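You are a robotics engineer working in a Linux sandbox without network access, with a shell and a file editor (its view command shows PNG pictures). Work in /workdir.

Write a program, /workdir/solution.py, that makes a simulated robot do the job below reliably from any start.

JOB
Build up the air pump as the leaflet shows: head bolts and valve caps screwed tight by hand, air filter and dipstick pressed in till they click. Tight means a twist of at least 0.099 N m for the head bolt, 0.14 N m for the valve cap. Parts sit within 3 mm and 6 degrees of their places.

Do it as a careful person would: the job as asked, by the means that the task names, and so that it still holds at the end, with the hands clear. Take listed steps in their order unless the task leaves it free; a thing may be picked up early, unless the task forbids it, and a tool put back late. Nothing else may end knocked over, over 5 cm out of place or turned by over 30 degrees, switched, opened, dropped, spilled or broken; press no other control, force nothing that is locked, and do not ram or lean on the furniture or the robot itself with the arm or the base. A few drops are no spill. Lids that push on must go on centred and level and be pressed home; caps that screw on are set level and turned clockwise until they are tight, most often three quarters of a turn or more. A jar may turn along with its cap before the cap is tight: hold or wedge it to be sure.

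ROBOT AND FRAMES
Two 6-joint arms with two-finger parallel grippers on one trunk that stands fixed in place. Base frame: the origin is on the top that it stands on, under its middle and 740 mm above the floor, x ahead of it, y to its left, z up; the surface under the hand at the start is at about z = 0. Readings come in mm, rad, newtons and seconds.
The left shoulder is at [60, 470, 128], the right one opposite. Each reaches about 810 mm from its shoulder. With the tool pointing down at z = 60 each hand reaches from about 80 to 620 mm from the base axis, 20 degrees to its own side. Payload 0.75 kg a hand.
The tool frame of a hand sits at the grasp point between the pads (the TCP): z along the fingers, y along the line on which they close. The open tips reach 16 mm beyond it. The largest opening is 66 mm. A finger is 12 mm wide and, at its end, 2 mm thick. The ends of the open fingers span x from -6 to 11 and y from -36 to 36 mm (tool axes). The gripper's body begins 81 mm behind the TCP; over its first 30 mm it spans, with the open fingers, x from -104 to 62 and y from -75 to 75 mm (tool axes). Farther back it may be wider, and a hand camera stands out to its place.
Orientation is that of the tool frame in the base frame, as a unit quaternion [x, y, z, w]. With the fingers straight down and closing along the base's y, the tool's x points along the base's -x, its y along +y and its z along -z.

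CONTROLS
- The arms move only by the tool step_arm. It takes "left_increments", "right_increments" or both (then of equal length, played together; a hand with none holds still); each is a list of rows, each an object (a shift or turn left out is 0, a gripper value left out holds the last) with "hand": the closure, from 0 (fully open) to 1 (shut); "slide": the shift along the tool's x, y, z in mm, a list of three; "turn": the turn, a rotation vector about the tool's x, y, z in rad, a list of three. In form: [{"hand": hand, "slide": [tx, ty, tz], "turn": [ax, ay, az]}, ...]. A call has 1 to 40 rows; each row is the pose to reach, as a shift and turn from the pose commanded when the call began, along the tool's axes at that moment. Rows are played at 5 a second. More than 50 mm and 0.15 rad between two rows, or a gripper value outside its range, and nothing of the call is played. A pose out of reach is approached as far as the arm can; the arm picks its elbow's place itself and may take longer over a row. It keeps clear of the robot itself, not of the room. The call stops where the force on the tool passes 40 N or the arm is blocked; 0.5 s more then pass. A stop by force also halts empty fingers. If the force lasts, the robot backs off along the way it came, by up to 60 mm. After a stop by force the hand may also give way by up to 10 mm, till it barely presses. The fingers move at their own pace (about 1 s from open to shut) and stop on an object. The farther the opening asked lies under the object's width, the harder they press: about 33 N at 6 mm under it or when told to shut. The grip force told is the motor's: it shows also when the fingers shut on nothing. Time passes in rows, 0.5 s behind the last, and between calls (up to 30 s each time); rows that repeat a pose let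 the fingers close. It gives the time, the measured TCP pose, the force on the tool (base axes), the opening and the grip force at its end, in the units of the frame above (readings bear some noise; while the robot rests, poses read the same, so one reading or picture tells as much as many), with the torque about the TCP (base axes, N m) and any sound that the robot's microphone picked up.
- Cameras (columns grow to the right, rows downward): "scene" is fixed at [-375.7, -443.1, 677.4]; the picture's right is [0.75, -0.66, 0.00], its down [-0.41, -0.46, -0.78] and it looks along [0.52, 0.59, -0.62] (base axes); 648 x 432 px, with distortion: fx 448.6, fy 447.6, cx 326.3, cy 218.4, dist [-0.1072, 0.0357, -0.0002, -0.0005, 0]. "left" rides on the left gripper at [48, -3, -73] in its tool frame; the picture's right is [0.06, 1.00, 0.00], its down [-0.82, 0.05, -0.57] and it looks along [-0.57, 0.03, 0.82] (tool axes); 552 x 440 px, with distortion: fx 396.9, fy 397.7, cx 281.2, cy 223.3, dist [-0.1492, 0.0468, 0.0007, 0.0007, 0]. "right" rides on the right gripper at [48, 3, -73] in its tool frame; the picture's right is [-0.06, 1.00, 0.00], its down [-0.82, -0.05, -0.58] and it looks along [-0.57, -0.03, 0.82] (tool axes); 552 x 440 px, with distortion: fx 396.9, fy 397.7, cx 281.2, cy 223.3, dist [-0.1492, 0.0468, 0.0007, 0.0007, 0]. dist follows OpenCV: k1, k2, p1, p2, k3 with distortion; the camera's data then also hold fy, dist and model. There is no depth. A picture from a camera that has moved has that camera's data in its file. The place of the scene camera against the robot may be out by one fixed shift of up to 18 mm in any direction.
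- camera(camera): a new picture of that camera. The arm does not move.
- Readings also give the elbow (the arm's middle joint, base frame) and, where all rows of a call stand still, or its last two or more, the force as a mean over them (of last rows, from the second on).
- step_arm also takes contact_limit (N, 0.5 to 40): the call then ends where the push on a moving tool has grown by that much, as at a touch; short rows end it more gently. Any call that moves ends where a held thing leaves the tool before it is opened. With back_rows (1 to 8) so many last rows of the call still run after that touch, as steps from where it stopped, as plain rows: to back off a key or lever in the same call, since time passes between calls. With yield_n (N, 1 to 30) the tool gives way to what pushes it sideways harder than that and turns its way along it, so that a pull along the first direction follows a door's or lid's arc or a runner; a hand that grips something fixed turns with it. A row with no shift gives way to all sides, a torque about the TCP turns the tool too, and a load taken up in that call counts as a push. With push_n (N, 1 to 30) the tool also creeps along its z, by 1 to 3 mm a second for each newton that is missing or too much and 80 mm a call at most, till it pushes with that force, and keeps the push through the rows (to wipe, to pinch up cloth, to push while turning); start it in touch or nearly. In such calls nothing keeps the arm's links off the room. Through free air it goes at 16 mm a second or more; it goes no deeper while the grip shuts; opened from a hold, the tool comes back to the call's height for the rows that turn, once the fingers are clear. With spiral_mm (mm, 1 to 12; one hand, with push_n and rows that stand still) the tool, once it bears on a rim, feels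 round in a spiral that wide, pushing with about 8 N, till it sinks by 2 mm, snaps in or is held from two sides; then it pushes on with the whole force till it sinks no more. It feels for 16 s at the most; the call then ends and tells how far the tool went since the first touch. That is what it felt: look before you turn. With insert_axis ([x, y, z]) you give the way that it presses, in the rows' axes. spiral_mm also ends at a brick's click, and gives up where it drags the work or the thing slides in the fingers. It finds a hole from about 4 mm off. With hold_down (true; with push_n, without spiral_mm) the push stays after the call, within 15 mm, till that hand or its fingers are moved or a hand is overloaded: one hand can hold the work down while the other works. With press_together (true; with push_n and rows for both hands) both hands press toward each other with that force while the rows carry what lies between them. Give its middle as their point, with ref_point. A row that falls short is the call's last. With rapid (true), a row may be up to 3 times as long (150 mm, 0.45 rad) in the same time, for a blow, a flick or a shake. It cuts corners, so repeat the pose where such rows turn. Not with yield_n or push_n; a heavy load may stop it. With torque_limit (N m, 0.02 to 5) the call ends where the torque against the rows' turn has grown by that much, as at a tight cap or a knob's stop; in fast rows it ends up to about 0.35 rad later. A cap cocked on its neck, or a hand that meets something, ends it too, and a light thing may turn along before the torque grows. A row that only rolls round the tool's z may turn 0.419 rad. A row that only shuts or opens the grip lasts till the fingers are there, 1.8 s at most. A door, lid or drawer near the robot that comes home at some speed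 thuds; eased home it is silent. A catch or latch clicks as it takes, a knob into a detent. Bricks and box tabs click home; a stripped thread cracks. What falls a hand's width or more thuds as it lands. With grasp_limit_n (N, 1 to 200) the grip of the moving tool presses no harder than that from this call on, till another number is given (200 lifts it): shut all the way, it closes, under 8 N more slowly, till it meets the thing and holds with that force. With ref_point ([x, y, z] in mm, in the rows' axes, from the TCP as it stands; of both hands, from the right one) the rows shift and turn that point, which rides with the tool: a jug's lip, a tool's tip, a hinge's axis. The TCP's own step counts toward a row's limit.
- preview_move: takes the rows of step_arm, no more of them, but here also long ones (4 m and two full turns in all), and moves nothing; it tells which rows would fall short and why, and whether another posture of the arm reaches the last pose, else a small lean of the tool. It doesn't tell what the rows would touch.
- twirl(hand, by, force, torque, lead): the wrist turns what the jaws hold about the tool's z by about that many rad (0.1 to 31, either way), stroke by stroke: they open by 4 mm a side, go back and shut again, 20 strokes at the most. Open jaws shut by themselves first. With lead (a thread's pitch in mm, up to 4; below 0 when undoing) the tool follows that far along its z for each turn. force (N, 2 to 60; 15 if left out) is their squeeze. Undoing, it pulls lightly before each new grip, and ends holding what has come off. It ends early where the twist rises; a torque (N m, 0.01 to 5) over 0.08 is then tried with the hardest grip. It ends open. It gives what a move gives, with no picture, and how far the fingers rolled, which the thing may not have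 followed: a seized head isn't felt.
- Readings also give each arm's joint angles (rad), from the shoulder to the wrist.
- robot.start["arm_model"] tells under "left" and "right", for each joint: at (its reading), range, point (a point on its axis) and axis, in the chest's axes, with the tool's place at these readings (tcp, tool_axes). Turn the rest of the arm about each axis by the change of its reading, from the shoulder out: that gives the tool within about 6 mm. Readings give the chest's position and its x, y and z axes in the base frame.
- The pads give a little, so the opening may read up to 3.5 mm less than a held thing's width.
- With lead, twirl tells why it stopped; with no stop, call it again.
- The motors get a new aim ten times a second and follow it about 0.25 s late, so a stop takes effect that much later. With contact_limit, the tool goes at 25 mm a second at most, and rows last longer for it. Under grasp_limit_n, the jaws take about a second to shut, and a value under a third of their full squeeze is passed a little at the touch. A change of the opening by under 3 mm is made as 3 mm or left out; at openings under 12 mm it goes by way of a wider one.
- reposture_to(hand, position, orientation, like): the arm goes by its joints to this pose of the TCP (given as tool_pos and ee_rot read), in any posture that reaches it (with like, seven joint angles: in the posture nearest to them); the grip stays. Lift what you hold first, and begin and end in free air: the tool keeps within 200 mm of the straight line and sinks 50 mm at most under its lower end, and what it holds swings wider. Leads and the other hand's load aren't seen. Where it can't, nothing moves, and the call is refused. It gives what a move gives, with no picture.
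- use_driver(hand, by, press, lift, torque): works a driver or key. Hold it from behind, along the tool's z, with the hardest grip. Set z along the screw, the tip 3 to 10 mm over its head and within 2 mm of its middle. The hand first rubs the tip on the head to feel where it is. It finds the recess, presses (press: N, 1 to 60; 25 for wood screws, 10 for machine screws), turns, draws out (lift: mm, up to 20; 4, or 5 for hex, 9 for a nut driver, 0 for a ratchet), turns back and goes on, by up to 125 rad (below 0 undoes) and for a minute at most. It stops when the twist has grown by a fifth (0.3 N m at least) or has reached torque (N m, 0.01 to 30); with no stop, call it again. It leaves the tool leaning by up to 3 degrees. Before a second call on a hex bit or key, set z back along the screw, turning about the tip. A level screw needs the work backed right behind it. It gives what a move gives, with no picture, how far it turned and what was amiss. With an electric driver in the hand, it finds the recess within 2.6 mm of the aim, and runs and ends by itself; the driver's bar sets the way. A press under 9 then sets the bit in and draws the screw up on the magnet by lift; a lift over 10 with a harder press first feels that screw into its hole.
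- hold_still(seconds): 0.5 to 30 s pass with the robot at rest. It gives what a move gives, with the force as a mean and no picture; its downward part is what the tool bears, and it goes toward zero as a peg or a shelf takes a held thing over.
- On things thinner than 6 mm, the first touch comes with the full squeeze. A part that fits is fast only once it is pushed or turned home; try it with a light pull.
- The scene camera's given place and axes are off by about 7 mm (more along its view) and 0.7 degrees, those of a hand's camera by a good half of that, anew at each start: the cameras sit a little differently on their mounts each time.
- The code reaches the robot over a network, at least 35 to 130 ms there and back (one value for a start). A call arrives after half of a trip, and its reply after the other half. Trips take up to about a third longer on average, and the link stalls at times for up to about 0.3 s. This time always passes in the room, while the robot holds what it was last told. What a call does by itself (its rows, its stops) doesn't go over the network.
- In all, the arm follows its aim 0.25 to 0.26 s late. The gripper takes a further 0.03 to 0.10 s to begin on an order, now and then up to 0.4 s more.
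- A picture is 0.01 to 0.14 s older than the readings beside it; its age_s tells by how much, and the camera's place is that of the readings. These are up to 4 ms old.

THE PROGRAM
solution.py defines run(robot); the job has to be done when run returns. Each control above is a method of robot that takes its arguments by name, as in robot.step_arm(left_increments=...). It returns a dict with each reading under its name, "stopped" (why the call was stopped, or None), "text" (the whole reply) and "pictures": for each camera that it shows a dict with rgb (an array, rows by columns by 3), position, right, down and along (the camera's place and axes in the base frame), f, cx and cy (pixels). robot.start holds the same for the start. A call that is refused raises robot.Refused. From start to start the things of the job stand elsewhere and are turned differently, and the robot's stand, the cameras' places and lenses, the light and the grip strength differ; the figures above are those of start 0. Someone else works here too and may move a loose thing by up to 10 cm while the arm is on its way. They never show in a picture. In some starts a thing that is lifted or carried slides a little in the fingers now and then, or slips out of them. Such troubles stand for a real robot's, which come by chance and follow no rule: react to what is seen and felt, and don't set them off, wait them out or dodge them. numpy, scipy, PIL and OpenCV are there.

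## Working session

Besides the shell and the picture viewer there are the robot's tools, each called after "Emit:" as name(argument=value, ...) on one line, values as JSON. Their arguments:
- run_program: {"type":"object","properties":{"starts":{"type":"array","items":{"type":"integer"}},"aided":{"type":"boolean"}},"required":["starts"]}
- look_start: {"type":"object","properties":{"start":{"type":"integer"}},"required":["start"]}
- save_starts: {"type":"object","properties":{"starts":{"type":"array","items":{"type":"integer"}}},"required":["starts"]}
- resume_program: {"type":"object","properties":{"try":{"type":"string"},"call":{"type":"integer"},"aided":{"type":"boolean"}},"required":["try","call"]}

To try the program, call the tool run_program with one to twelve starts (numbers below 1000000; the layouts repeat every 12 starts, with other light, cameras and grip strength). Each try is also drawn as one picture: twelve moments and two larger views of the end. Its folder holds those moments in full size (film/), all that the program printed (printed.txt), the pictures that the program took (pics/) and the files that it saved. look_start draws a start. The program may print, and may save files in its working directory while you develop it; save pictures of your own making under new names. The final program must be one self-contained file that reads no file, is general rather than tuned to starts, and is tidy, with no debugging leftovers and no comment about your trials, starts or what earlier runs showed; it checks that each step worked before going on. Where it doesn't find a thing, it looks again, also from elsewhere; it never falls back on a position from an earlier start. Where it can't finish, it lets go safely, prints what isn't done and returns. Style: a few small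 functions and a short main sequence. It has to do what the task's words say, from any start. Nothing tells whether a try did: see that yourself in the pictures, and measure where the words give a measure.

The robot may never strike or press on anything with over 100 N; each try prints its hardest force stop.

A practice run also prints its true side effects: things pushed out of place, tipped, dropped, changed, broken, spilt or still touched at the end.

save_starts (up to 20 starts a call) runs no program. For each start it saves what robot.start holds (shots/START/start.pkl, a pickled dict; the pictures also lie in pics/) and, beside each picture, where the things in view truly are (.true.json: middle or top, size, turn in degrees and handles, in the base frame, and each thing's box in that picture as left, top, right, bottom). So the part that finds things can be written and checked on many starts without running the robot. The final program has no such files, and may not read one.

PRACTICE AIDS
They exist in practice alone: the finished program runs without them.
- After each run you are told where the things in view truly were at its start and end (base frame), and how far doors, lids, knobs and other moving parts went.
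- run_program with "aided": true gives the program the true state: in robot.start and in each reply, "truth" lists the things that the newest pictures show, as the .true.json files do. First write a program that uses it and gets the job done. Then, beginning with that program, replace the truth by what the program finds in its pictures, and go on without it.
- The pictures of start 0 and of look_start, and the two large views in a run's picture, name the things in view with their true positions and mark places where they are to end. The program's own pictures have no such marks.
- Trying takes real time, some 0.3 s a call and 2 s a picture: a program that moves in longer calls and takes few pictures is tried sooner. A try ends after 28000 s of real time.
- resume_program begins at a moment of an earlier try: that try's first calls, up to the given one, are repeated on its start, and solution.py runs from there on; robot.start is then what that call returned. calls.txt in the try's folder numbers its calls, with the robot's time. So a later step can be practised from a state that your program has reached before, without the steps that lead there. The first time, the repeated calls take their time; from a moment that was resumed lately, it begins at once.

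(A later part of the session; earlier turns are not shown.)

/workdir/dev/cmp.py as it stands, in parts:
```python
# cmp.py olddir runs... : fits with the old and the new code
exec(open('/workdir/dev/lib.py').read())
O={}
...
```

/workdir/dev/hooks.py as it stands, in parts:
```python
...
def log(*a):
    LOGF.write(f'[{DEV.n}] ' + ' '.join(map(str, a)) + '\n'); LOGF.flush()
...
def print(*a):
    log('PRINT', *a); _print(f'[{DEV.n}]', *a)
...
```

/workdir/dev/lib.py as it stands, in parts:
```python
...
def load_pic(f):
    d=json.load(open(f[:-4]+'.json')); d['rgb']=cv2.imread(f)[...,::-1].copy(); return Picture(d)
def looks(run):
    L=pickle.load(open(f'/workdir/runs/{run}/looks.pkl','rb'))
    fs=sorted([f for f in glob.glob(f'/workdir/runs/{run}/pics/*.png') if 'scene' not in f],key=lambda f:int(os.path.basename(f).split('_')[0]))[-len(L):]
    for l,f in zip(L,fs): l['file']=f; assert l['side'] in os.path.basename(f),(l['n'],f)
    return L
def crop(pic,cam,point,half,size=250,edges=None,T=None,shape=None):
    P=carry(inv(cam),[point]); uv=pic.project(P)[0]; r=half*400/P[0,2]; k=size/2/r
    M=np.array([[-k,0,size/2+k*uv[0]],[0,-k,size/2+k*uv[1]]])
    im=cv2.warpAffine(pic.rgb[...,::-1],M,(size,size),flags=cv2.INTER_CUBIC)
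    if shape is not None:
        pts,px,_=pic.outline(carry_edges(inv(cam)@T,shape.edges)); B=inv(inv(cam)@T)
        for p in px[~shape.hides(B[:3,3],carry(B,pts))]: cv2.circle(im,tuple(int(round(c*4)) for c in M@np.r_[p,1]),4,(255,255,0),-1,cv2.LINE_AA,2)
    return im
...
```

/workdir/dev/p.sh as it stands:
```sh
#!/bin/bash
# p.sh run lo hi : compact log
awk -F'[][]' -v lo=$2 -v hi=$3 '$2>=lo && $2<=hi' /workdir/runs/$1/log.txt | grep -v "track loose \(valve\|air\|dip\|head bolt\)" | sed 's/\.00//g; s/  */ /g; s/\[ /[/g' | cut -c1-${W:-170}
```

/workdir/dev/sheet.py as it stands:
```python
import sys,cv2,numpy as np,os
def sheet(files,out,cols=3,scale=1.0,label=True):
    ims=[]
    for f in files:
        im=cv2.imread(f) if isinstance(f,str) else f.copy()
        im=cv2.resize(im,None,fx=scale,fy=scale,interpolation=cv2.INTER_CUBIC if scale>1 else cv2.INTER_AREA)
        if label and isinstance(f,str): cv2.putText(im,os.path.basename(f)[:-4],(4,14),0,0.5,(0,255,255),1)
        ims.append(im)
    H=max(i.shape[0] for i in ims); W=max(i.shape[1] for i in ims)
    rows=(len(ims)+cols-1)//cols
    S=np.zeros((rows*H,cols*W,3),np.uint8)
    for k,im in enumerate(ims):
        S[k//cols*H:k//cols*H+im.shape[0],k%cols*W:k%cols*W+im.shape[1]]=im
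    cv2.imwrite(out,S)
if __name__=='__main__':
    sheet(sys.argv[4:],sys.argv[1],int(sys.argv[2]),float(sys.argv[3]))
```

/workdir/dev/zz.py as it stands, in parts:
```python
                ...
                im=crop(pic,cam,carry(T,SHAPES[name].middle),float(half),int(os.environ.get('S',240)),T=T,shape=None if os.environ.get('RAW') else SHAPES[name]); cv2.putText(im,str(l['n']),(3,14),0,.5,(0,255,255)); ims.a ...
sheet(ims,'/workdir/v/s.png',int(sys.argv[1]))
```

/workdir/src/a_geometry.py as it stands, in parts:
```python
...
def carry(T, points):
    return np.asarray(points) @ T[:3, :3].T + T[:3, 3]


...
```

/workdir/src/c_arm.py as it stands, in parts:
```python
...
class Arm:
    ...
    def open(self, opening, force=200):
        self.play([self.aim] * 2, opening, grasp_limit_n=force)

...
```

```bash
cd /workdir; W=150 dev/p.sh 047_start37 330 400
```

```text
[330] l 2 barrel [-143.64 243.12 29.36] z [-0.19 -0.22] yaw -80 lag [-0.97 -1.23 2.24] F [0 -1 -4] M -0.02 w 57.8 32.8
[331] l 1 barrel [-143.74 243.03 29.86] z [-0.19 -0.22] yaw -80 lag [-0.87 -1.13 2.44] F [-0 -0 -4] M 0.01 w 57.8 33.4
[333] l 15 barrel [-2.05 0.28 145.85] z [0.85 -0.33] yaw -90 lag [1.42 0 1.24] F [-2 5 -4] M 0 w 57.8 32.8
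[334] track held barrel 0.68 moved [-0 0.33 -5.40] at [3.15 -0.15 50.25] r[-126.88 -127.14 -0]
[334] TRUE piston [155.0, 50.0, 82.0] -90.0 0 believed [array([158.27, 49.98, 81.77])]
[334] TRUE cylinder barrel [155.0, 50.0, 168.0] -90.0 1 believed [array([157.18, 50.48, 165.49])]
[335] l 3 barrel [-0.65 -0.42 134.04] z [0.46 -0.27] yaw -90 lag [0.04 0.82 -0.58] F [1 -4 -0] M -0.01 w 57.8 32.8
[336] l 3 barrel [0.28 -0.16 130.22] z [0.29 -0.26] yaw -90 lag [-0.65 0.75 -1.19] F [1 -4 0] M 0.01 w 57.8 33.1
[337] l 3 barrel [0.24 0.41 124.50] z [0.21 -0.18] yaw -90 lag [-0.65 0.14 1.52] F [1 -4 -0] M -0.02 w 57.8 32.6
[338] l 2 barrel [-0.17 0.79 122] z [0.21 -0.19] yaw -90 lag [-0.33 -0.26 2.32] F [0 -6 -0] M -0 w 57.8 33.3
[339] track held barrel 0.71 moved [0.04 -0.10 -0.11] at [3.05 -0.11 50.36] r[-126.97 -127.17 -0.01]
[339] TRUE piston [155.0, 50.0, 82.0] -90.0 0 believed [array([158.28, 49.98, 81.77])]
[339] TRUE cylinder barrel [157.0, 50.0, 150.0] -90.0 0 believed [array([159.26, 50.42, 147.03])]
[340] l 3 barrel [-0.01 0.10 113.62] z [-0.01 0.02] yaw -90 lag [0.72 0.11 0.38] F [-0 2 -2] M 0 w 57.8 32.7
[341] l 3 barrel [-0.03 0.08 111.42] z [-0.01 0.02] yaw -90 lag [0.72 0.10 -2.07] F [-0 0 0] M -0.01 w 57.8 32.6
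[342] l 3 barrel [-0.03 0.03 107.02] z [-0.01 0.02] yaw -90 lag [0.73 0.10 -1.44] F [-0 0 1] M -0 w 57.8 33.0
[343] l 3 barrel [0.07 -0.90 103.73] z [-0.02 0.02] yaw -90 lag [0.63 0.99 -1.14] F [1 0 0] M 0.03 w 57.8 33.1
[344] l 2 barrel [-0.04 0.65 100.63] z [-0.02 -0.31] yaw -90 lag [0.73 0.10 0.04] F [-0 -1 0] M 0.02 w 57.8 32.8
[345] track held barrel 0.71 moved [0.02 -0.05 -0.01] at [3 -0.08 50.38] r[-127.02 -127.20 -0.03]
[345] TRUE piston [155.0, 50.0, 82.0] -90.0 0 believed [array([158.28, 49.98, 81.77])]
[345] TRUE cylinder barrel [156.0, 50.0, 128.0] -90.0 0 believed [array([158.98, 50.14, 125.44])]
[346] l 1 barrel [-0.18 0.06 100.05] z [-0.02 -0.09] yaw -90 lag [0.48 0.08 1.48] F [0 -1 -2] M 0.02 w 57.8 32.6
[347] l 1 barrel [-0.30 0.63 100.45] z [-0.10 -0.17] yaw -90 lag [0.84 -0.38 2.45] F [1 -2 -3] M 0.03 w 57.8 33.2
[348] l 1 barrel [-0.07 -0.07 101.55] z [-0.02 0.07] yaw -90 lag [0.83 -0.19 2.44] F [0 -1 -5] M 0 w 57.8 32.7
[349] l 3 barrel [-0.54 -0.65 100.95] z [0.06 0.15] yaw -90 lag [0.41 0.48 -1.40] F [1 -2 -0] M -0.02 w 57.8 32.9
[350] l 3 barrel [-0.92 0.34 98.86] z [0.14 -0.09] yaw -90 lag [0.87 -0.12 -1.30] F [-1 3 -2] M 0.02 w 57.8 32.9
[351] l 3 barrel [-0.92 0.33 98.66] z [0.14 -0.09] yaw -90 lag [1.24 -0.12 -3.10] F [-1 0 -0] M 0.02 w 57.8 33.0
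[352] l 3 barrel [-0.74 -0.30 96.25] z [0.06 0.15] yaw -90 lag [1.50 0.28 -2.70] F [-1 -1 2] M 0.02 w 57.8 32.6
[353] l 3 barrel [-0.85 -0.04 92.85] z [0.05 0.15] yaw -90 lag [1.89 -0.02 -1.30] F [-0 -2 0] M -0 w 57.8 33.1
[354] l 3 barrel [-0.74 -0.28 92.64] z [0.05 0.31] yaw -90 lag [2.14 0.03 -3.11] F [1 -1 -1] M -0 w 57.8 32.6
[355] l 3 barrel [-0.44 -0.49 91.54] z [0.05 0.31] yaw -90 lag [2.13 0.15 -4.01] F [-0 -0 1] M -0.01 w 57.8 33.3
[356] l 3 barrel [-0.32 0.12 87.86] z [0.13 -0.09] yaw -90 lag [2.04 -0.10 -2.32] F [-1 2 -0] M 0.06 w 57.8 33.5
[357] l 3 barrel [-0.28 0.27 87.56] z [-0.04 -0.25] yaw -90 lag [2.14 -0.06 -4.02] F [-0 0 0] M -0 w 57.8 33.2
[358] l 3 barrel [0.03 -0.14 85.86] z [-0.04 -0.25] yaw -90 lag [1.88 0.43 -4.31] F [-1 0 0] M -0.01 w 57.8 32.9
[359] l 3 barrel [-0.50 -0.30 80.84] z [-0.13 -0.01] yaw -90 lag [2.50 0.42 -1.31] F [0 -2 -1] M -0.02 w 57.8 32.3
[360] l 3 barrel [-0.20 -0.27 78.93] z [-0.13 0.15] yaw -90 lag [2.39 0.26 -1.40] F [-1 -2 -1] M 0.03 w 57.8 32.5
[361] l 3 barrel [-0.48 0.13 77.55] z [-0.05 -0.10] yaw -90 lag [2.64 0.03 -2.01] F [-1 1 1] M 0.01 w 57.8 32.6
[362] l 3 barrel [-0.28 -0.28 76.65] z [-0.05 -0.10] yaw -90 lag [2.59 0.46 -3.11] F [-2 0 1] M 0.01 w 57.8 33.1
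[363] l 3 barrel [-0.17 -0.05 74.34] z [-0.05 0.07] yaw -90 lag [2.53 0.12 -2.80] F [0 -1 0] M 0.02 w 57.8 32.8
[364] l 3 barrel [-0.27 -0.35 73.84] z [-0.05 0.07] yaw -90 lag [2.64 0.40 -4.30] F [-1 1 0] M 0.03 w 57.8 33.1
[365] l 3 barrel [-0.26 -0.48 70.84] z [-0.06 0.07] yaw -90 lag [2.67 0.54 -3.31] F [-1 -0 0] M 0.02 w 57.8 32.8
[366] l 3 barrel [-0.06 -0.39 70.14] z [-0.06 0.07] yaw -90 lag [2.50 0.56 -4.61] F [-1 0 1] M -0.02 w 57.8 32.7
[367] l 3 barrel [-0.13 -0.55 67.77] z [0.02 -0.34] yaw -90 lag [2.52 1.13 -4.21] F [-2 2 1] M 0 w 57.8 32.7
[368] l 3 barrel [-0.11 -0.58 64.45] z [0.01 -0.01] yaw -90 lag [2.51 1.13 -2.90] F [-1 -2 -0] M -0 w 57.8 33.5
[369] l 3 barrel [-0.88 -0.23 60.64] z [0.09 0.23] yaw -90 lag [3.21 0.74 -1.10] F [-0 -1 0] M 0.03 w 57.8 33.0
[370] l 3 barrel [-0.64 -0.04 58.95] z [0.17 -0.01] yaw -90 lag [3.26 0.66 -1.41] F [-1 2 -2] M 0.02 w 57.8 33.3
[371] l 3 barrel [-0.61 -0.18 58.54] z [0.01 0.15] yaw -90 lag [3.54 0.66 -3.01] F [-1 0 1] M -0.02 w 57.8 33.0
[372] l 3 barrel [-0.71 -0.38 58.24] z [0.01 0.15] yaw -90 lag [3.86 0.81 -4.71] F [-1 2 6] M 0.01 w 57.8 32.9
[373] l 3 barrel [-0.71 -0.38 58.24] z [0.01 0.15] yaw -90 lag [4.13 0.83 -6.71] F [-0 3 12] M -0.01 w 57.8 32.7
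[374] l 3 barrel [-0.53 -0.45 58.13] z [-0.07 0.23] yaw -90 lag [4.30 0.86 -8.61] F [-2 4 14] M 0.01 w 57.8 33.2
[375] l 1 barrel [-0.86 -0.30 59.42] z [-0.15 0.31] yaw -90 lag [0.40 -0.20 -1.30] F [1 -3 -4] M 0.02 w 57.8 33.5
[376] track held barrel 0.72 moved [0.02 0.22 0.02] at [3.21 -0.06 50.35] r[-126.92 -127.05 0.31]
[376] TRUE piston [156.0, 50.0, 82.0] -90.0 0 believed [array([158.28, 49.99, 81.77])]
[376] TRUE cylinder barrel [155.0, 50.0, 87.0] -90.0 0 believed [array([158.15, 49.88, 84.56])]
[377] l 1 tcp [-1.18 -2.83 110.34] z [0.33 -0.42] yaw -90 lag [1.13 -0.09 -0.44] F [1 -1 -5] M -0.02 w 57.8 33.0
[378] l 2 tcp [-0.77 -3.11 113.25] z [0.33 -0.75] yaw -90 lag [0.73 0.21 -3.34] F [0 -1 -2] M -0.01 w 65.9 0.0
[379] l 6 tcp [-0.56 -4.46 147.16] z [0.31 -0.61] yaw -90 lag [0.53 1.91 -2.24] F [0 -1 -3] M -0.01 w 65.9 0.0
[380] track loose crankcase 0.80 moved [-0.18 0.06 0.03] at [158.04 50.04 0.03] r[0.04 -0.03 0.01]
[380] track on barrel 0.83 moved [0.17 -0.04 0.04] at [0.15 -0.04 58.02] r[0.32 0.03 -0.03]
[380] SITS barrel True [0.15 -0.04 0.02] 0.3
[380] TRUTH barrel [([155.0, 50.0, 86.0], -90.0, 0, [58.0, 114.0])]
```

```bash
cd /workdir; for r in 046_start37 046_start46 046_start47; do echo "## $r"; awk '/=== step 3 /{f=1} /=== step 4 /{f=0} f' runs/$r/log.txt | grep " [lr] 3 barrel \[" | sed 's/yaw [-0-9]*//' | awk -F'[][]' '{split($4,a," "); split($6,t," "); split($8,l," "); split($10,f," "); if (a[3]<97.6 && a[3]>84 && a[1]*a[1]+a[2]*a[2]<100) {if ($2>last+3) printf "\n[%d] ", $2; last=$2; printf "(%.1f %.1f %.1f|%.0f) ", a[1],a[2],a[3], f[3]}}' | cut -c1-150 | head -18; echo; done
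```

```text
## 046_start37

[353] (-0.4 0.3 97.3|2) (-1.3 -0.1 96.4|1) (-2.0 -0.5 95.9|8) (-2.0 -1.4 95.5|10) 
[387] (0.6 0.3 97.1|-0) (-1.0 0.3 95.7|7) (-1.1 -0.2 95.6|11) (-1.2 -1.5 95.5|12) (-1.3 -2.1 95.3|12) 
[423] (0.4 0.3 97.0|0) (-0.3 -0.1 96.4|2) (-1.2 -0.5 95.8|8) (-1.2 -1.7 95.7|10) 
[457] (-0.6 0.2 97.4|-1) (-0.9 -0.0 96.1|1) (-1.2 -0.3 95.8|6) (-1.0 -1.8 95.8|12) (-1.1 -2.1 95.7|10) 
[554] (-0.5 -1.0 96.5|3) (-0.4 -0.8 96.4|6) (-0.7 -0.1 95.7|8) (0.1 -0.2 94.4|10) (0.8 -0.2 93.6|13) (0.8 -0.1 93.6|9) (-1.1 -0.3 97.4|-5) 
[584] (-0.8 -1.0 97.3|4) (-0.8 -0.6 96.9|9) (0.2 0.1 94.4|10) (1.0 -0.0 93.9|11) (1.7 0.2 93.1|13) (1.8 0.2 93.1|12) (-1.3 0.1 96.8|-4) 
[620] (-1.1 0.1 95.9|4) (-0.3 0.3 94.6|9) (0.8 0.5 94.1|9) (0.8 0.5 94.0|12) (1.2 0.6 93.7|12) (1.3 0.5 93.5|11) 
[655] (0.6 -0.1 97.4|2) (0.6 -0.2 97.1|7) (0.7 0.3 95.9|10) (1.6 0.4 94.7|10) (2.8 0.3 93.7|11) 
[752] (-0.9 0.2 95.8|4) (-1.0 -0.2 95.6|10) (-1.1 -0.8 95.5|11) (-1.1 -1.4 95.4|12) (-1.2 -1.8 95.3|14) 
[786] (-0.2 0.1 97.2|-1) (-0.2 -0.1 96.8|4) (-0.5 -0.7 96.2|6) (-0.6 -0.7 96.1|7) (-0.7 -1.2 96.0|13) 
[819] (-1.0 -0.1 96.8|0) (-1.1 0.3 96.0|4) (-1.1 -0.7 96.0|6) (-1.1 -1.5 95.9|9) 
[850] (0.2 0.7 97.3|-0) (-0.7 0.2 96.0|4) (-0.7 0.1 95.9|9) (-0.8 -0.6 95.7|13) (-1.1 -1.3 95.6|14) (-1.1 -1.4 95.6|14) (-0.7 -0.4 97.3|-5) 
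[942] (-0.7 0.1 97.5|-0) (-1.1 -0.2 95.8|-0) (-1.1 -0.4 95.7|7) (1.2 -0.5 94.5|12) (1.3 -0.5 94.4|11) (1.5 -0.5 94.2|13) (1.9 -0.5 92.9|15) (2.0 -0.5 
[978] (0.3 0.5 97.5|-1) (-0.5 -0.2 95.3|9) (-0.1 -0.1 95.1|8) (0.9 -0.2 94.2|11) (1.8 -0.4 93.3|10) (2.2 -0.4 92.9|13) (2.3 -0.5 92.9|15) 
[1010] (-0.6 0.3 97.3|-0) (-0.6 -0.3 96.4|6) (-0.4 -0.0 95.4|8) (1.2 0.0 94.2|9) (1.4 0.0 94.1|12) (2.2 -0.2 93.1|13) (2.3 -0.1 93.1|14) 
[1048] (-0.6 -0.0 96.1|8) (-0.2 0.1 95.1|8) (-0.3 0.1 95.0|6) (0.2 -0.1 94.4|7) (0.9 0.1 94.0|11) (1.0 0.0 94.0|10) 
[1143] (-0.2 0.4 97.1|1) (-0.6 0.1 95.9|2) (-0.6 0.1 95.9|-0) (-0.8 -0.0 95.7|5) (-1.0 -0.4 95.6|10) (-1.1 -0.9 95.5|13) 

## 046_start46

[358] (-0.5 -0.1 97.1|-1) (-0.5 -0.1 97.0|2) (-0.8 -0.5 96.0|3) (-0.9 -0.7 95.9|8) (-1.0 -0.9 95.8|10) 
[393] (0.3 -0.2 97.2|0) (-0.6 -0.9 96.1|6) (-0.8 -0.9 96.0|12) (-0.9 -0.9 95.9|13) (-1.0 -1.2 95.8|13) 
[424] (-1.3 -0.9 97.2|0) (-1.8 -0.9 95.9|3) (-2.0 -1.1 95.7|11) (-2.1 -1.1 95.7|11) (-2.0 -1.2 95.7|15) 
[461] (-0.1 -0.9 97.3|0) (-0.9 -0.9 96.0|6) (-0.9 -1.0 95.8|8) (-1.0 -1.1 95.8|14) (-1.2 -1.1 95.7|14) 
[556] (-0.1 -0.8 96.7|-1) (-0.1 -0.4 96.0|4) (-0.2 -0.4 96.0|10) (-0.1 -0.6 95.7|13) 
[586] (0.5 -0.5 96.5|2) (-0.0 -0.4 96.0|7) (0.1 -0.3 96.0|11) (0.1 -0.3 95.7|10) (0.1 -0.2 95.7|10) 
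[623] (-0.5 -0.9 96.2|4) (-1.0 -0.9 96.1|9) (-0.0 -0.8 95.2|12) 
[654] (0.1 0.2 97.0|0) (0.4 -0.4 96.2|5) (0.2 -0.4 96.0|9) (0.1 -0.5 96.0|12) 
[752] (0.2 -0.8 97.2|2) (-0.3 -1.3 96.7|3) (-0.6 -1.2 96.5|4) (-0.8 -1.3 96.3|7) 
[816] (0.5 -0.5 97.5|0) (-0.0 -1.2 96.7|4) (-0.6 -1.2 96.2|10) (-0.6 -1.2 96.3|14) (-0.7 -1.4 96.2|13) 
[853] (-0.5 -1.0 96.3|6) (-0.7 -0.9 96.2|5) (-0.8 -1.0 96.0|10) (-0.9 -1.0 96.0|13) 
[945] (0.4 -0.1 96.9|0) (0.0 -0.5 96.0|4) (-0.1 -0.6 95.5|12) (0.2 -0.6 95.1|14) (1.1 -0.6 94.7|13) (1.3 -0.7 94.4|13) 
[974] (-0.0 -0.1 97.1|-0) (0.1 -0.5 95.5|9) (0.2 -0.5 95.5|10) (0.1 -0.5 95.4|12) (0.3 -0.5 95.1|14) (0.4 -0.6 95.0|11) 
[1002] (0.6 0.3 96.6|-2) (0.3 0.4 96.3|0) (0.2 0.4 96.2|4) (0.1 0.4 96.1|10) (0.1 0.3 95.9|13) (0.5 0.1 95.6|10) 
[1033] (0.1 0.2 96.3|3) (0.1 0.2 96.3|6) (0.1 0.1 96.1|13) (0.5 -0.1 95.9|13) (0.6 -0.2 95.8|11) (0.4 1.2 97.5|-4) 
[1131] (-0.5 0.3 97.5|0) (-0.4 -0.1 96.7|1) (-0.8 -0.5 96.4|8) (-0.7 -1.4 96.1|8) (-0.7 -1.9 95.9|10) 
[1163] (-0.2 -1.0 97.4|0) (-0.6 -0.8 96.3|4) (-0.6 -1.2 96.2|7) (-0.7 -1.3 96.1|5) (-0.8 -1.3 96.1|8) 

## 046_start47

[351] (-0.4 -0.7 97.0|-1) (-0.8 -0.7 96.7|3) (-1.5 -1.1 96.4|6) (-1.2 -2.6 95.6|9) 
[386] (-0.5 0.4 96.6|-1) (-0.5 0.3 96.5|1) (-0.4 -0.3 96.4|5) (-0.6 -2.0 96.0|9) (-0.6 -2.7 95.8|10) 
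[420] (-0.6 -0.8 96.0|2) (-0.6 -0.8 95.9|5) (-1.0 -2.2 95.7|9) (-1.1 -2.5 95.6|9) 
[453] (-0.2 -0.3 96.5|0) (-0.8 -0.7 95.9|1) (-0.9 -0.8 95.8|4) (-1.1 -1.0 95.8|6) 
[547] (0.1 0.1 96.9|1) (-0.1 -0.2 96.7|2) (-0.6 -0.2 96.3|4) (-0.8 -0.2 96.2|2) (-0.8 -0.3 96.1|8) (0.1 -0.3 95.7|12) 
[581] (-0.5 -0.3 96.4|2) (-0.6 -0.1 96.3|3) (-0.7 -0.3 96.2|7) (-0.8 -0.2 96.2|4) (-0.8 -0.3 96.1|7) 
[610] (-0.3 -0.3 96.3|2) (-0.5 -0.2 96.3|-0) (-0.5 -0.2 96.2|3) (-0.5 -0.3 96.2|6) (-0.5 -0.3 96.0|11) 
[642] (-0.1 0.0 96.5|4) (-0.5 -0.0 96.2|8) (-0.5 0.0 96.2|2) (-0.6 0.1 96.3|7) (-0.6 0.0 96.1|7) 
[736] (-0.1 -0.1 96.7|2) (-0.2 -0.1 96.6|2) (-0.3 -0.0 96.5|2) (-0.8 -0.2 96.4|4) (-0.9 -0.2 96.3|2) (-0.9 -0.2 96.3|5) 
[770] (-0.4 0.4 97.2|0) (-0.5 0.3 97.2|-1) (-1.1 -0.1 96.5|1) (-1.1 -0.6 96.3|4) (-1.3 -0.6 96.1|8) (-1.3 -0.6 96.0|4) (-1.1 -0.5 95.8|5) 
[801] (-0.3 -0.3 96.3|3) (-0.3 -0.3 96.3|-1) (-0.4 -0.3 96.3|4) (-0.3 -0.4 96.1|3) (-0.4 -0.4 96.1|6) 
[829] (0.5 0.1 97.5|0) (-0.2 -0.3 97.0|2) (-0.6 -0.4 96.7|3) (-0.7 -0.4 96.6|6) (-0.4 -0.3 95.8|9) (-0.5 -0.3 95.7|3) (-0.5 -0.3 95.7|6) 
[918] (-0.2 -0.0 96.5|-0) (-0.2 -0.0 96.4|2) (-0.3 -0.1 96.3|5) (-0.1 -0.4 95.8|9) (0.7 -0.6 95.6|10) 
[951] (-0.7 0.1 96.5|1) (-1.0 0.0 96.3|6) (-1.0 0.0 96.3|5) (0.6 0.1 94.8|7) (0.6 0.1 94.7|7) (0.5 -0.0 94.6|9) 
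[985] (-0.2 -0.9 97.5|-0) (-0.2 -0.3 96.4|6) (0.9 -0.4 95.7|9) (1.0 -0.4 95.6|10) 
[1017] (-0.6 -0.2 96.5|0) (-0.7 -0.4 96.3|2) (-0.7 -0.5 96.2|7) (0.1 -0.4 95.5|8) 
[1117] (-1.1 -0.5 96.1|5) (-1.2 -1.0 95.9|7) (-1.4 -1.8 95.7|6) (-1.5 -2.3 95.4|8) 
```

```bash
cd /workdir; cat dev/lib.py; for s in 36 41 43 37 46 47; do grep "=== step [34]" runs/046_start$s/log.txt | tr '\n' ' '; echo; done
```

```text
import sys,pickle,json,glob,time,os
for _f in sorted(glob.glob('/workdir/src/*.py')): exec(compile(open(_f).read(),_f,'exec'))
np.set_printoptions(linewidth=200,precision=2,suppress=True)
sys.path.insert(0,'/workdir/dev')
from sheet import sheet
def load_pic(f):
    d=json.load(open(f[:-4]+'.json')); d['rgb']=cv2.imread(f)[...,::-1].copy(); return Picture(d)
def looks(run):
    L=pickle.load(open(f'/workdir/runs/{run}/looks.pkl','rb'))
    fs=sorted([f for f in glob.glob(f'/workdir/runs/{run}/pics/*.png') if 'scene' not in f],key=lambda f:int(os.path.basename(f).split('_')[0]))[-len(L):]
    for l,f in zip(L,fs): l['file']=f; assert l['side'] in os.path.basename(f),(l['n'],f)
    return L
def crop(pic,cam,point,half,size=250,edges=None,T=None,shape=None):
    P=carry(inv(cam),[point]); uv=pic.project(P)[0]; r=half*400/P[0,2]; k=size/2/r
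    M=np.array([[-k,0,size/2+k*uv[0]],[0,-k,size/2+k*uv[1]]])
    im=cv2.warpAffine(pic.rgb[...,::-1],M,(size,size),flags=cv2.INTER_CUBIC)
    if shape is not None:
        pts,px,_=pic.outline(carry_edges(inv(cam)@T,shape.edges)); B=inv(inv(cam)@T)
        for p in px[~shape.hides(B[:3,3],carry(B,pts))]: cv2.circle(im,tuple(int(round(c*4)) for c in M@np.r_[p,1]),4,(255,255,0),-1,cv2.LINE_AA,2)
    return im
def overlay(l,names=None,k=1):
    pic=load_pic(l['file']); im=cv2.resize(pic.rgb[...,::-1],None,fx=k,fy=k,interpolation=cv2.INTER_CUBIC)
    for n,T in l['things']:
        sh=SHAPES.get(n) if n else finger_shape(l['opening'])
        if not len(sh.edges) or (names is not None and n not in names): continue
        R=inv(l['cam'])@T; pts,px,_=pic.outline(carry_edges(R,sh.edges)); ok=pic.inside(pts,px)&~sh.hides(inv(R)[:3,3],carry(inv(R),pts))
        for p in px[ok]: cv2.circle(im,tuple(int(round(c)) for c in ((p+.5)*k-.5)*4),3,(255,255,0),-1,cv2.LINE_AA,2)
    cv2.putText(im,str(l['n']),(3,14),0,.5,(0,255,255)); return im
def zoom(l,name,half,size=300,near=None,gamma=1):
    c=[T for n,T in l['things'] if n==name]
    T=min(c,key=lambda T:norm(T[:3,3]-(l['tool'][:3,3] if near is None else near)))
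    pic=load_pic(l['file']); pic.rgb=(255*(pic.rgb/255)**gamma).astype(np.uint8)
    im=crop(pic,l['cam'],carry(T,SHAPES[name].middle),half,size,T=T,shape=SHAPES[name]); cv2.putText(im,str(l['n']),(3,14),0,.5,(0,255,255)); return im
[419] === step 3 fit_barrel () clock 534 real 1044 cpu 154 [503] === step 4 fit_head () clock 628 real 1155 cpu 164 
[305] === step 3 fit_barrel () clock 393 real 874 cpu 111 [390] === step 4 fit_head () clock 492 real 1008 cpu 122 
[288] === step 3 fit_barrel () clock 364 real 842 cpu 110 [377] === step 4 fit_head () clock 461 real 985 cpu 122 
[295] === step 3 fit_barrel () clock 390 real 884 cpu 113 
[301] === step 3 fit_barrel () clock 382 real 862 cpu 112 
[291] === step 3 fit_barrel () clock 364 real 809 cpu 103 
```

```bash
cd /workdir; cat > /tmp/v1.py <<'EOF'
exec(open('/workdir/dev/lib.py').read())
ims=[]
for s,n in ((36,419),(41,305),(43,288),(37,295),(46,301),(47,291)):
    l=[l for l in looks(f'046_start{s}') if l['n']==n][0]
    T=[T for nm,T in l['things'] if nm=='piston'][0]
    im=crop(load_pic(l['file']),l['cam'],carry(T,(0,0,17)),30,420); cv2.putText(im,str(s),(3,14),0,.5,(0,255,255)); ims.append(im)
sheet(ims,'/workdir/v/s.png',3)
EOF
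python3 /tmp/v1.py
```

```text
(no output)
```

View /workdir/v/s.png

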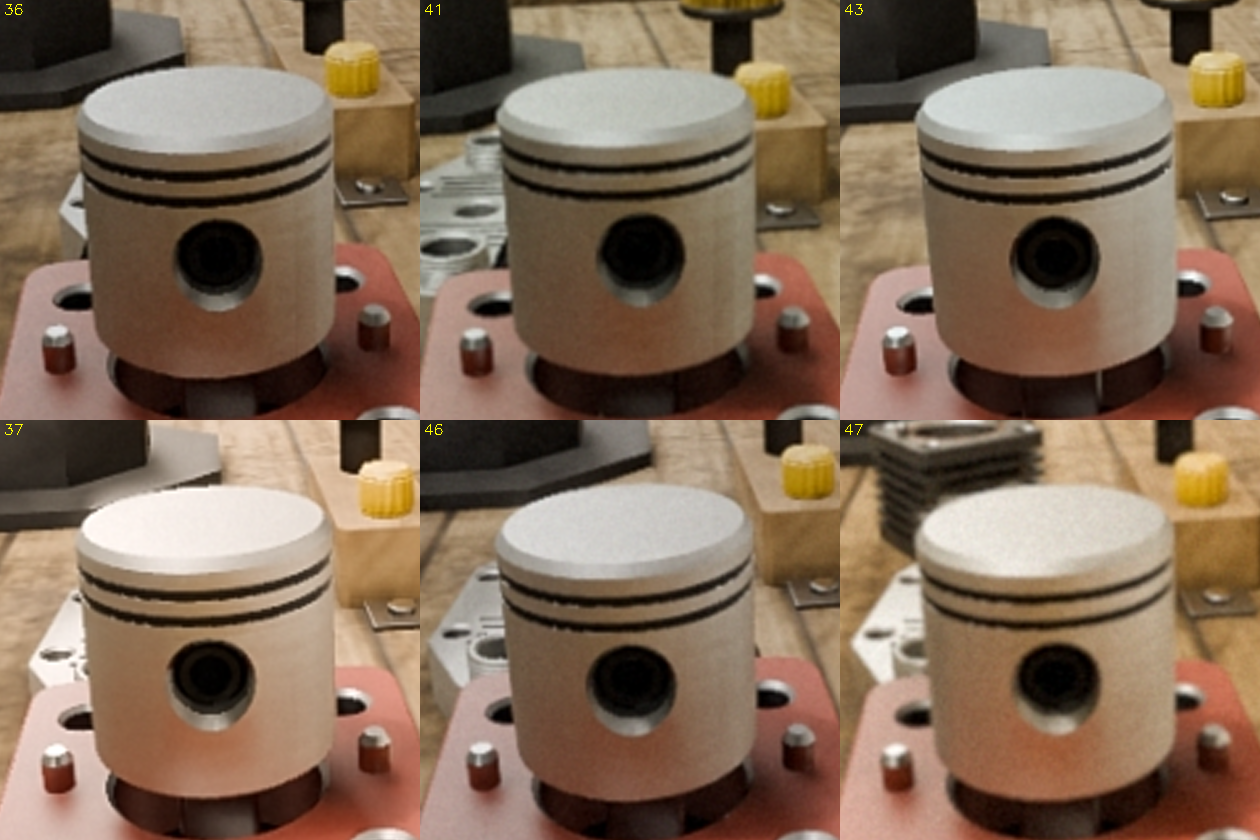

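```bash
cd /workdir; grep "=== step 5" runs/046_start45/log.txt; grep "CHOICE" runs/046_start45/log.txt | tail -9; W=150 dev/p.sh 046_start45 565 630 | grep -v "track loose\|track on barrel"
```

```text
[558] === step 5 set_bolt ((22, 22),) clock 671 real 1244 cpu 169
[134] CHOICE left ['15.0/36/0', '15.0/36/0', '15.0/-13/0', '15.0/-13/0']
[217] CHOICE right ['15.0/-5/30', '15.0/-6/30', '5.6/11/30', '15.0/12/30']
[330] CHOICE right ['3.0/-19/15', '15.0/-19/15', '5.6/11/15', '15.0/12/15']
[424] CHOICE left ['15.0/2/0', '15.0/2/0', '13.7/-13/0', '15.0/-13/0']
[505] CHOICE left ['15.0/-12/0', '15.0/-12/0', '4.1/-13/0', '15.0/-13/0']
[568] CHOICE right ['3.7/-60/28', '15.0/-58/28', '6.1/-158/28', '15.0/-157/28']
[739] CHOICE right ['11.3/-6/28', '15.0/-6/28', '8.6/-138/28', '15.0/-137/28']
[907] CHOICE right ['10.6/-117/28', '15.0/-114/28', '8.6/-138/28', '15.0/-137/28']
[1088] CHOICE right ['3.7/-64/28', '15.0/-61/28', '6.1/-158/28', '15.0/-157/28']
[568] CHOICE right ['3.7/-60/28', '15.0/-58/28', '6.1/-158/28', '15.0/-157/28']
[570] r 19 tcp [72.07 -251.34 150.37] z [-26.72 -0.58] yaw 1 lag [0.57 -1.48 -0.64] F [0 0 1] M -0.03 w 65.5 0.1
[573] r 3 tcp [59.34 -252.72 124.31] z [-27.27 0.20] yaw -0 lag [-0.80 -0.19 -1.04] F [3 3 4] M 0.03 w 65.5 0.0
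[575] r 2 tcp [58.17 -252.82 124.07] z [-27.14 -0.17] yaw -0 lag [0.40 -0.09 -0.74] F [2 1 1] M -0.01 w 25.5 0.1
[576] r 3 tcp [58.72 -252.50 114.74] z [-26.73 0.09] yaw -0 lag [-0.60 -0.79 -0.70] F [-0 1 2] M -0.01 w 25.5 0.1
[577] r 3 tcp [58.59 -253.28 108.06] z [-26.84 0.07] yaw -0 lag [-0.71 -0.67 -0.60] F [1 1 2] M -0.01 w 25.5 0.0
[578] r 3 tcp [58.58 -253.27 104.27] z [-26.84 0.08] yaw -0 lag [-0.84 -0.88 -0.73] F [0 1 2] M -0.02 w 25.5 0.1
[579] r 3 tcp [58.07 -253.86 102.07] z [-26.85 0.11] yaw -0 lag [-0.46 -0.50 -0.93] F [0 -0 1] M 0 w 25.5 0.1
[580] r 3 tcp [58.17 -253.86 99.28] z [-26.85 -0.03] yaw -0 lag [-0.56 -0.50 -0.13] F [1 1 2] M 0 w 25.5 0.0
[581] r 2 tcp [57.96 -254.65 98.18] z [-26.85 -0.03] yaw -0 lag [-0.36 0.30 -0.27] F [0 1 2] M 0.01 w 25.5 0.1
[583] r 2 tcp [58.12 -254.79 98.11] z [-26.98 0.08] yaw -0 lag [-0.29 0.29 -0.14] F [0 -0 3] M 0.01 w 12.0 33.6
[584] r 3 head bolt [54.71 -255.10 12.60] z [0.22 0.25] yaw -0 lag [-0.10 0 2.30] F [-0 0 -3] M 0.01 w 12.0 33.1
[585] r 3 head bolt [54.67 -255.17 21.40] z [0.33 0.35] yaw 0 lag [-0.20 -0.10 2.42] F [0 0 -3] M -0 w 12.0 32.9
[586] r 3 head bolt [54.77 -254.81 26.57] z [0.21 0.24] yaw -0 lag [-0.10 -0.30 2.62] F [-0 0 -3] M 0.02 w 12.0 32.9
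[587] r 3 head bolt [55.17 -254.81 31.55] z [0.09 0.30] yaw -0 lag [-0.30 -0.41 1.62] F [-0 1 -3] M -0.01 w 12.0 32.7
[588] r 3 head bolt [54.60 -255.17 33.96] z [0.20 0.28] yaw -0 lag [0.03 -0.09 2.76] F [-1 0 -4] M 0 w 12.0 33.0
[589] r 1 head bolt [55.03 -254.44 36.29] z [-0.13 -0.17] yaw -0 lag [0.13 -0.09 1.50] F [1 1 -2] M -0.04 w 12.0 32.5
[592] r 22 head bolt [40.35 -6.90 162.49] z [-0.25 0.57] yaw -71 lag [-1.50 -0.66 4.21] F [-2 -6 -3] M 0 w 12.0 33.2
[593] r 6 head bolt [39.04 22.98 151.67] z [-0.24 0.75] yaw -80 lag [-1.92 -1.83 2.15] F [2 8 3] M 0.01 w 12.0 33.1
[594] track held head bolt 0.74 moved [-0.02 4.85 -3.09] at [-38.24 0.68 88.68] r[0.32 155 -0.48]
[594] track on head 0.76 moved [0 -0.22 -0.05] at [-0.40 0.30 107.81] r[-0.16 -0.09 -0.29]
[595] r 10 head bolt [29.20 22.58 143.28] z [-0.36 -1.34] yaw -80 lag [-0.24 2.03 1.30] F [2 4 -0] M -0.04 w 12.0 32.9
[596] r 5 head bolt [25.24 22.01 140.64] z [-0.42 -0.69] yaw -80 lag [-0.26 2.31 1.25] F [-2 -6 -3] M 0.01 w 12.0 32.8
[597] track held head bolt 0.80 moved [0.01 4.75 -4.27] at [-35.83 1.52 94.58] r[-0.18 157.99 -1.17]
[597] track on head 0.80 moved [-0.10 -0.03 -0.12] at [-0.45 0.29 107.74] r[-0.17 -0.05 -0.31]
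[598] r 4 head bolt [23.85 25.09 133.55] z [-0.12 -2.09] yaw -80 lag [-0.74 -1.25 -0.54] F [-3 -7 -3] M -0 w 12.0 32.5
[599] r 4 head bolt [23.26 23.54 130.91] z [-0.28 -1.19] yaw -80 lag [-0.92 -1.41 -0.85] F [-1 -8 -4] M 0.03 w 12.0 33.2
[600] track held head bolt 0.83 moved [-0.19 0.82 -0.39] at [-35.22 1.47 95.27] r[-0.19 158.49 -1.11]
[600] track on head 0.81 moved [-0.03 -0.01 -0.07] at [-0.47 0.29 107.71] r[-0.18 -0.01 -0.32]
[601] r 1 head bolt [22.10 22.56 130.45] z [0.23 -0.45] yaw -80 lag [-0.75 0.10 0.09] F [-2 -8 -4] M -0.01 w 12.0 33.0
[602] r 3 head bolt [22.10 22.40 125.33] z [-0.13 0.11] yaw -81 lag [0.41 -0.60 2.11] F [-2 -5 -2] M -0.02 w 12.0 32.9
[603] r 3 head bolt [22.21 23.26 125.73] z [-0.10 -0.14] yaw -80 lag [0.20 -1.01 -1.29] F [0 2 0] M 0.04 w 12.0 33.0
[604] r 3 head bolt [21.71 23.12 122.03] z [-0.10 0.03] yaw -80 lag [0.58 -1.56 -0.58] F [1 9 1] M -0.02 w 12.0 32.8
[605] r 3 head bolt [21.90 23.11 120.13] z [-0.09 0.03] yaw -80 lag [0.44 -1.95 -1.68] F [2 9 2] M 0.01 w 12.0 33.7
[606] r 3 head bolt [21.81 22.35 119.42] z [-0.16 -0.05] yaw -80 lag [0.70 -1.43 -3.98] F [3 7 3] M -0.01 w 12.0 32.9
[607] r 3 head bolt [21.53 23.77 119.31] z [-0.20 -0.57] yaw -80 lag [1.11 -1.80 -6.87] F [1 5 6] M -0.03 w 12.0 32.7
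[608] r 3 head bolt [20.99 25.59 119.10] z [-0.07 -0.98] yaw -80 lag [1.54 -3.25 -9.66] F [2 4 10] M 0.05 w 12.0 32.9
[609] r 1 head bolt [22.25 26.91 121.49] z [-0.43 -1.26] yaw -80 lag [-0.60 -0.80 -2.40] F [-0 -0 -4] M -0.03 w 12.0 33.0
[610] track held head bolt 0.79 moved [0.02 -0.11 -0.16] at [-35.38 1.47 95.37] r[-0.30 158.06 -1.10]
[610] track on head 0.82 moved [-0.01 -0.01 0.04] at [-0.48 0.29 107.72] r[-0.18 0.02 -0.33]
[611] r 3 head bolt [20.71 23.48 125.53] z [-0.20 -0.03] yaw -80 lag [0.82 -0.22 2.54] F [-2 -7 -4] M 0.03 w 12.0 33.2
[612] r 3 head bolt [20.21 23.08 130.63] z [-0.20 -0.03] yaw -80 lag [1.87 -0.38 2.29] F [-2 -7 -4] M 0.01 w 12.0 32.4
[613] r 3 head bolt [19.91 23.08 133.33] z [0.09 0.08] yaw -80 lag [2.51 -0.89 2.59] F [-2 -8 -4] M -0.01 w 12.0 33.8
[614] r 3 head bolt [20.74 22.22 135.13] z [0.02 0.17] yaw -80 lag [2.64 -0.58 3.80] F [-2 -7 -4] M 0.01 w 12.0 33.1
[615] r 3 head bolt [20.80 22.88 139.23] z [0.09 0.08] yaw -80 lag [2.82 -1.07 2.41] F [-2 -8 -5] M 0 w 12.0 32.6
[617] r 2 head bolt [38.16 21.27 154.06] z [-0.04 0.16] yaw -81 lag [-1.36 1.08 -0.39] F [-2 -8 -5] M 0.03 w 12.0 32.5
[618] track held head bolt 0.82 moved [0.03 0.32 0] at [-35.09 1.56 95.49] r[-0.32 158.20 -1.16]
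[618] track on head 0.75 moved [0 -0.02 0.01] at [-0.49 0.29 107.72] r[-0.17 0.04 -0.33]
[619] r 6 head bolt [31.14 23.12 150.58] z [-0.15 -0] yaw -80 lag [-2.54 -1.41 -2.02] F [2 7 3] M -0.03 w 12.0 33.1
[620] r 5 head bolt [24.36 22.62 144.26] z [-0.15 0.24] yaw -80 lag [-1.18 -1.73 0.31] F [3 9 3] M 0 w 12.0 33.0
[621] r 3 head bolt [22.56 21.78 141.05] z [-0.15 0.24] yaw -80 lag [-0.75 -1.14 0.51] F [3 9 3] M 0 w 12.0 33.4
[622] r 1 head bolt [22.56 21.78 141.15] z [-0.15 0.24] yaw -80 lag [-1.05 -1.14 -0.21] F [2 10 2] M -0 w 12.0 32.8
[623] r 1 head bolt [22.04 22.46 141.25] z [-0.14 0.08] yaw -80 lag [-0.85 -1.55 -1.03] F [2 8 2] M -0.01 w 12.0 33.4
[624] r 1 head bolt [21.75 22.41 139.55] z [0.08 0.10] yaw -80 lag [-0.94 -1.56 -0.14] F [2 9 4] M 0.02 w 12.0 33.2
[625] track held head bolt 0.82 moved [0.09 0.19 -0.06] at [-34.94 1.68 95.61] r[-0.37 158.31 -1.25]
[625] track on head 0.80 moved [-0.03 0.01 -0.06] at [-0.50 0.29 107.70] r[-0.17 0.06 -0.33]
[626] r 3 head bolt [21.83 22.35 136.08] z [0.12 0.10] yaw -80 lag [-0.62 -0.16 -0.25] F [3 9 3] M -0.03 w 12.0 33.1
[627] r 3 head bolt [21.60 21.82 132.77] z [0.09 0.16] yaw -81 lag [-0.37 0.28 0.05] F [3 10 3] M 0.02 w 12.0 33.5
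[628] r 2 head bolt [21.72 22.57 131.66] z [-0.05 -0.09] yaw -80 lag [-0.28 -0 -1.21] F [2 7 3] M -0.04 w 12.0 32.6
[629] r 2 head bolt [21.84 22.18 131.07] z [-0.07 0.06] yaw -80 lag [-0.30 0.15 -1.85] F [-0 -0 -1] M 0.01 w 12.0 33.1
[630] r 1 head bolt [21.37 22.01 129.87] z [0.03 0.15] yaw -80 lag [0.08 0.22 -1.31] F [0 0 1] M 0.02 w 12.0 33.0
```

```bash
cd /workdir; cat > dev/bolts.py <<'EOF'
import re,sys,glob
for f in sorted(glob.glob(f'/workdir/runs/{sys.argv[1]}*/log.txt')):
    step=None; out=[]; cur=None
    for l in open(f):
        if '=== step' in l: step=int(l.split('step ')[1].split()[0]); cur=None
        if step not in (5,6,7,8): continue
        if 'CHOICE' in l and 'NOCH' not in l:
            c=re.findall(r"'([^']*)'",l); cur=dict(step=step,n=l[1:l.index(']')],c=c[0]+' '+c[2],first=None,last=None,looks=0,res=''); out.append(cur)
        if cur and 'track held head bolt' in l:
            v=[float(x) for x in re.findall(r'at \[([^\]]*)\]',l)[0].split()]; cur['first']=cur['first'] or v; cur['last']=v; cur['looks']+=1
            cur.setdefault('mv',[]).append(re.findall(r'moved \[([^\]]*)\]',l)[0].split()[2])
        if cur and 'PRINT' in l: cur['res']+=l.split(':')[1].strip()[-18:]+';'
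    print(f.split('/')[-2])
    for c in out[:6]: print('  ',c['step'],c['n'],c['c'],'looks',c['looks'],'dz',c.get('mv',[])[:4],c['res'][:60])
EOF
python3 dev/bolts.py 046
```

```text
046_start36
   5 604 3.6/-60/28 6.1/-158/28 looks 4 dz ['-3.21', '-0.31', '-0.29', '-0.07'] 
   6 680 10.2/-6/4 8.4/18/4 looks 8 dz ['-3.12', '-2.61', '-1.80', '-8.37'] 
   7 784 15.0/-2/20 7.9/158/20 looks 4 dz ['-0.04', '-0.02', '-0.02', '0.10'] 
   8 869 15.0/3/8 9.4/143/8 looks 4 dz ['0.00', '0.09', '0.08', '0.01'] 
046_start37
046_start38
   5 694 11.7/-5/28 8.6/-137/28 looks 8 dz ['-2.59', '-0.29', '-0.11', '0.10'] 
   6 796 10.2/-3/4 9.1/39/4 looks 4 dz ['0.16', '0.10', '0.08', '0.19'] 
   7 869 13.7/0/14 8.6/158/14 looks 4 dz ['0.10', '-0.11', '-0.08', '0.04'] 
   8 943 15.0/3/4 8.4/4/4 looks 4 dz ['0.20', '0.16', '0.04', '0.24'] 
046_start39
   5 486 11.0/-6/28 8.6/-137/28 looks 16 dz ['-1.98', '-0.24', '-0.11', '-0.37'] does not sit right;
   5 668 3.7/-54/28 0.3/123/28 looks 1 dz ['-5.87'] finds no clear way;
   5 717 11.0/-4/28 0.6/123/28 looks 17 dz ['0.39', '0.02', '-0.02', '-2.79'] olt does not go in;
   5 883 3.6/-59/28 0.2/123/28 looks 1 dz ['-6.00'] finds no clear way;
   5 932 1.0/76/3 8.0/-6/0 looks 4 dz ['0.41', '0.15', '0.04', '0.11'] 
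   6 1262 5.3/12/4 6.6/-2/4 looks 4 dz ['-0.73', '-0.04', '-0.02', '-0.12'] 
046_start40
   5 496 11.2/-6/28 8.6/-137/28 looks 4 dz ['-3.03', '-0.50', '-0.25', '0.01'] 
   6 573 10.2/-3/4 8.4/19/4 looks 4 dz ['0.17', '0.04', '0.00', '-0.22'] 
   7 657 12.9/-0/20 7.7/158/20 looks 4 dz ['0.25', '0.01', '0.01', '0.09'] 
   8 736 15.0/3/8 8.4/144/8 looks 0 dz [] lt has slipped out;
   8 840 15.0/-22/8 8.3/143/8 looks 4 dz ['0.45', '0.22', '0.14', '0.16'] 
046_start41
   5 461 4.6/-5/14 6.7/-158/14 looks 4 dz ['-0.04', '-0.26', '-0.11', '-0.26'] 
   6 540 10.2/-2/4 9.1/38/4 looks 4 dz ['-0.02', '0.04', '0.07', '0.18'] 
   7 620 15.0/-7/20 7.9/157/20 looks 4 dz ['0.02', '0.03', '-0.03', '-0.06'] 
   8 702 15.0/2/4 8.4/3/4 looks 4 dz ['0.15', '0.09', '-0.03', '0.13'] 
046_start42
   5 456 10.9/-6/28 8.6/-138/28 looks 4 dz ['-4.81', '-0.15', '-0.11', '0.47'] 
   6 541 9.2/5/4 8.4/18/4 looks 4 dz ['0.71', '0.23', '0.13', '0.56'] 
   7 625 13.0/-119/20 7.9/158/20 looks 1 dz ['-0.37'] finds no clear way;
   7 679 13.3/-3/20 7.9/158/20 looks 17 dz ['1.10', '-0.17', '-0.11', '-0.05'] olt does not go in;
   7 842 5.3/1/14 5.2/-162/14 looks 4 dz ['0.31', '0.08', '0.05', '0.03'] 
046_start43
   5 453 2.8/-1/20 5.6/162/20 looks 4 dz ['0.28', '0.10', '0.07', '0.30'] 
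   6 536 10.2/-6/4 8.4/18/4 looks 4 dz ['0.16', '0.01', '-0.00', '0.16'] 
   7 615 15.0/3/20 7.7/157/20 looks 4 dz ['0.09', '0.01', '0.01', '0.07'] 
   8 699 15.0/-4/4 8.4/3/4 looks 4 dz ['0.26', '0.05', '-0.10', '0.13'] 
046_start44
   5 474 4.9/-4/14 6.4/161/14 looks 4 dz ['-0.34', '-0.07', '-0.11', '0.15'] 
   6 560 10.2/-1/4 9.1/37/4 looks 4 dz ['0.10', '0.18', '0.18', '0.10'] 
   7 640 15.0/-6/20 7.9/157/20 looks 4 dz ['-0.01', '-0.06', '-0.05', '0.07'] 
   8 723 15.0/2/4 8.4/2/4 looks 4 dz ['-0.01', '0.09', '0.14', '0.39'] 
046_start45
   5 568 3.7/-60/28 6.1/-158/28 looks 17 dz ['-3.09', '-4.27', '-0.39', '-0.16'] olt does not go in;
   5 739 11.3/-6/28 8.6/-138/28 looks 17 dz ['-2.54', '-0.50', '-0.27', '-0.03'] olt does not go in;
   5 907 10.6/-117/28 8.6/-138/28 looks 17 dz ['-2.99', '-0.34', '-0.27', '-4.30'] olt does not go in;
   5 1088 3.7/-64/28 6.1/-158/28 looks 17 dz ['-3.25', '-0.46', '-4.02', '-0.32'] olt does not go in;s not where it was;s not where it was;s n
046_start46
046_start47
```

```bash
cd /workdir; for r in runs/042_* runs/046_*; do echo -n "${r#runs/} "; awk '/=== step 3 /{exit} /track on piston 0/{l=$0} END{print l}' $r/log.txt | sed 's/.*at //'; done; cat > solution.py <<'EOF'
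import numpy as np
from scipy.spatial.transform import Rotation as R
def run(robot):
    rep=robot.start
    def show(tag,rep):
        print(tag,np.round(rep['left_tool_pos'],1),np.round(rep['left_ft_force']),np.round(rep['left_moment'],2),rep.get('stopped'),'heard' in rep.get('text','') and rep['text'].partition('heard')[2][:60])
    def truth():
        t=robot.camera(camera='left').get('truth') or []
        if isinstance(t,dict): t=t['things']
        print([(o['name'],o['centre'],o['yaw'],o['tilt']) for o in t if o['name'] in('piston','cylinder barrel','piston pin')])
    show('start',rep); truth()
    for k in range(12):
        rep=robot.step_arm(left_increments=[dict(slide=[0,0,1]),dict(slide=[0,0,2])]); show(k,rep)
        if k%3==2: truth()
        if rep['left_tool_pos'][2]<robot.start['left_tool_pos'][2]-8: break
    truth()
EOF
```

```text
042_start24 [-0.09 -0.08 65.27] r[ 0.17 -0.01  0.19]
042_start25 [-0.02 -0.14 65.26] r[  -0.10    0.37 -179.99]
042_start26 [ 0.25 -0.04 65.23] r[   0.14    0.28 -179.88]
042_start27 [-0.08  0.20 65.36] r[  0.03  -0.25 179.58]
042_start28 [-0.02 -0.07 65.31] r[  0.22  -0.23 179.46]
042_start29 [-0.08 -0.20 65.50] r[ -0.20  -0.57 179.57]
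042_start30 [-0.19 -0.13 65.17] r[  0.03  -0.04 179.86]
042_start31 [-0.33 -0.14 65.36] r[ 0.21 -0.09  0.24]
042_start32 [ 0.50 -0.37 65.25] r[   0.15    0.20 -179.73]
042_start33 [-0.01 -0.21 65.24] r[   0.04    0.46 -179.94]
042_start34 [-0.16 -0.19 65.29] r[ -0.10  -0.39 179.78]
042_start35 [-0.24  0.27 65.17] r[ -0.09  -0.07 179.62]
046_start36 [ 0.02 -0.28 65.36] r[   0.47    0.31 -179.55]
046_start37 [ 0.24  0.10 65.20] r[ -0.19  -0.38 179.48]
046_start38 [ 0.36 -0.06 65.33] r[   0.24    0.33 -179.87]
046_start39 [ 0.17 -0.10 65.36] r[   0.29    0.12 -179.50]
046_start40 [-0.03 -0.10 65.28] r[ -0.14  -0.25 179.50]
046_start41 [ 0.04 -0.06 65.31] r[ -0.25  -0.10 179.82]
046_start42 [ 0.41 -0.07 65.45] r[ -0.24  -0.60 179.06]
046_start43 [-0.06  0.02 65.27] r[  -0.05    0.36 -179.28]
046_start44 [ 0.39 -0.07 65.50] r[ -0.46  -0.49 179.59]
046_start45 [-0.33  0.20 65.29] r[  0.01  -0.34 179.59]
046_start46 [-0.35  0.11 65.31] r[   0.14    0.36 -179.79]
046_start47 [ 0.14 -0.03 65.56] r[ -0.46  -0.42 179.50]
```

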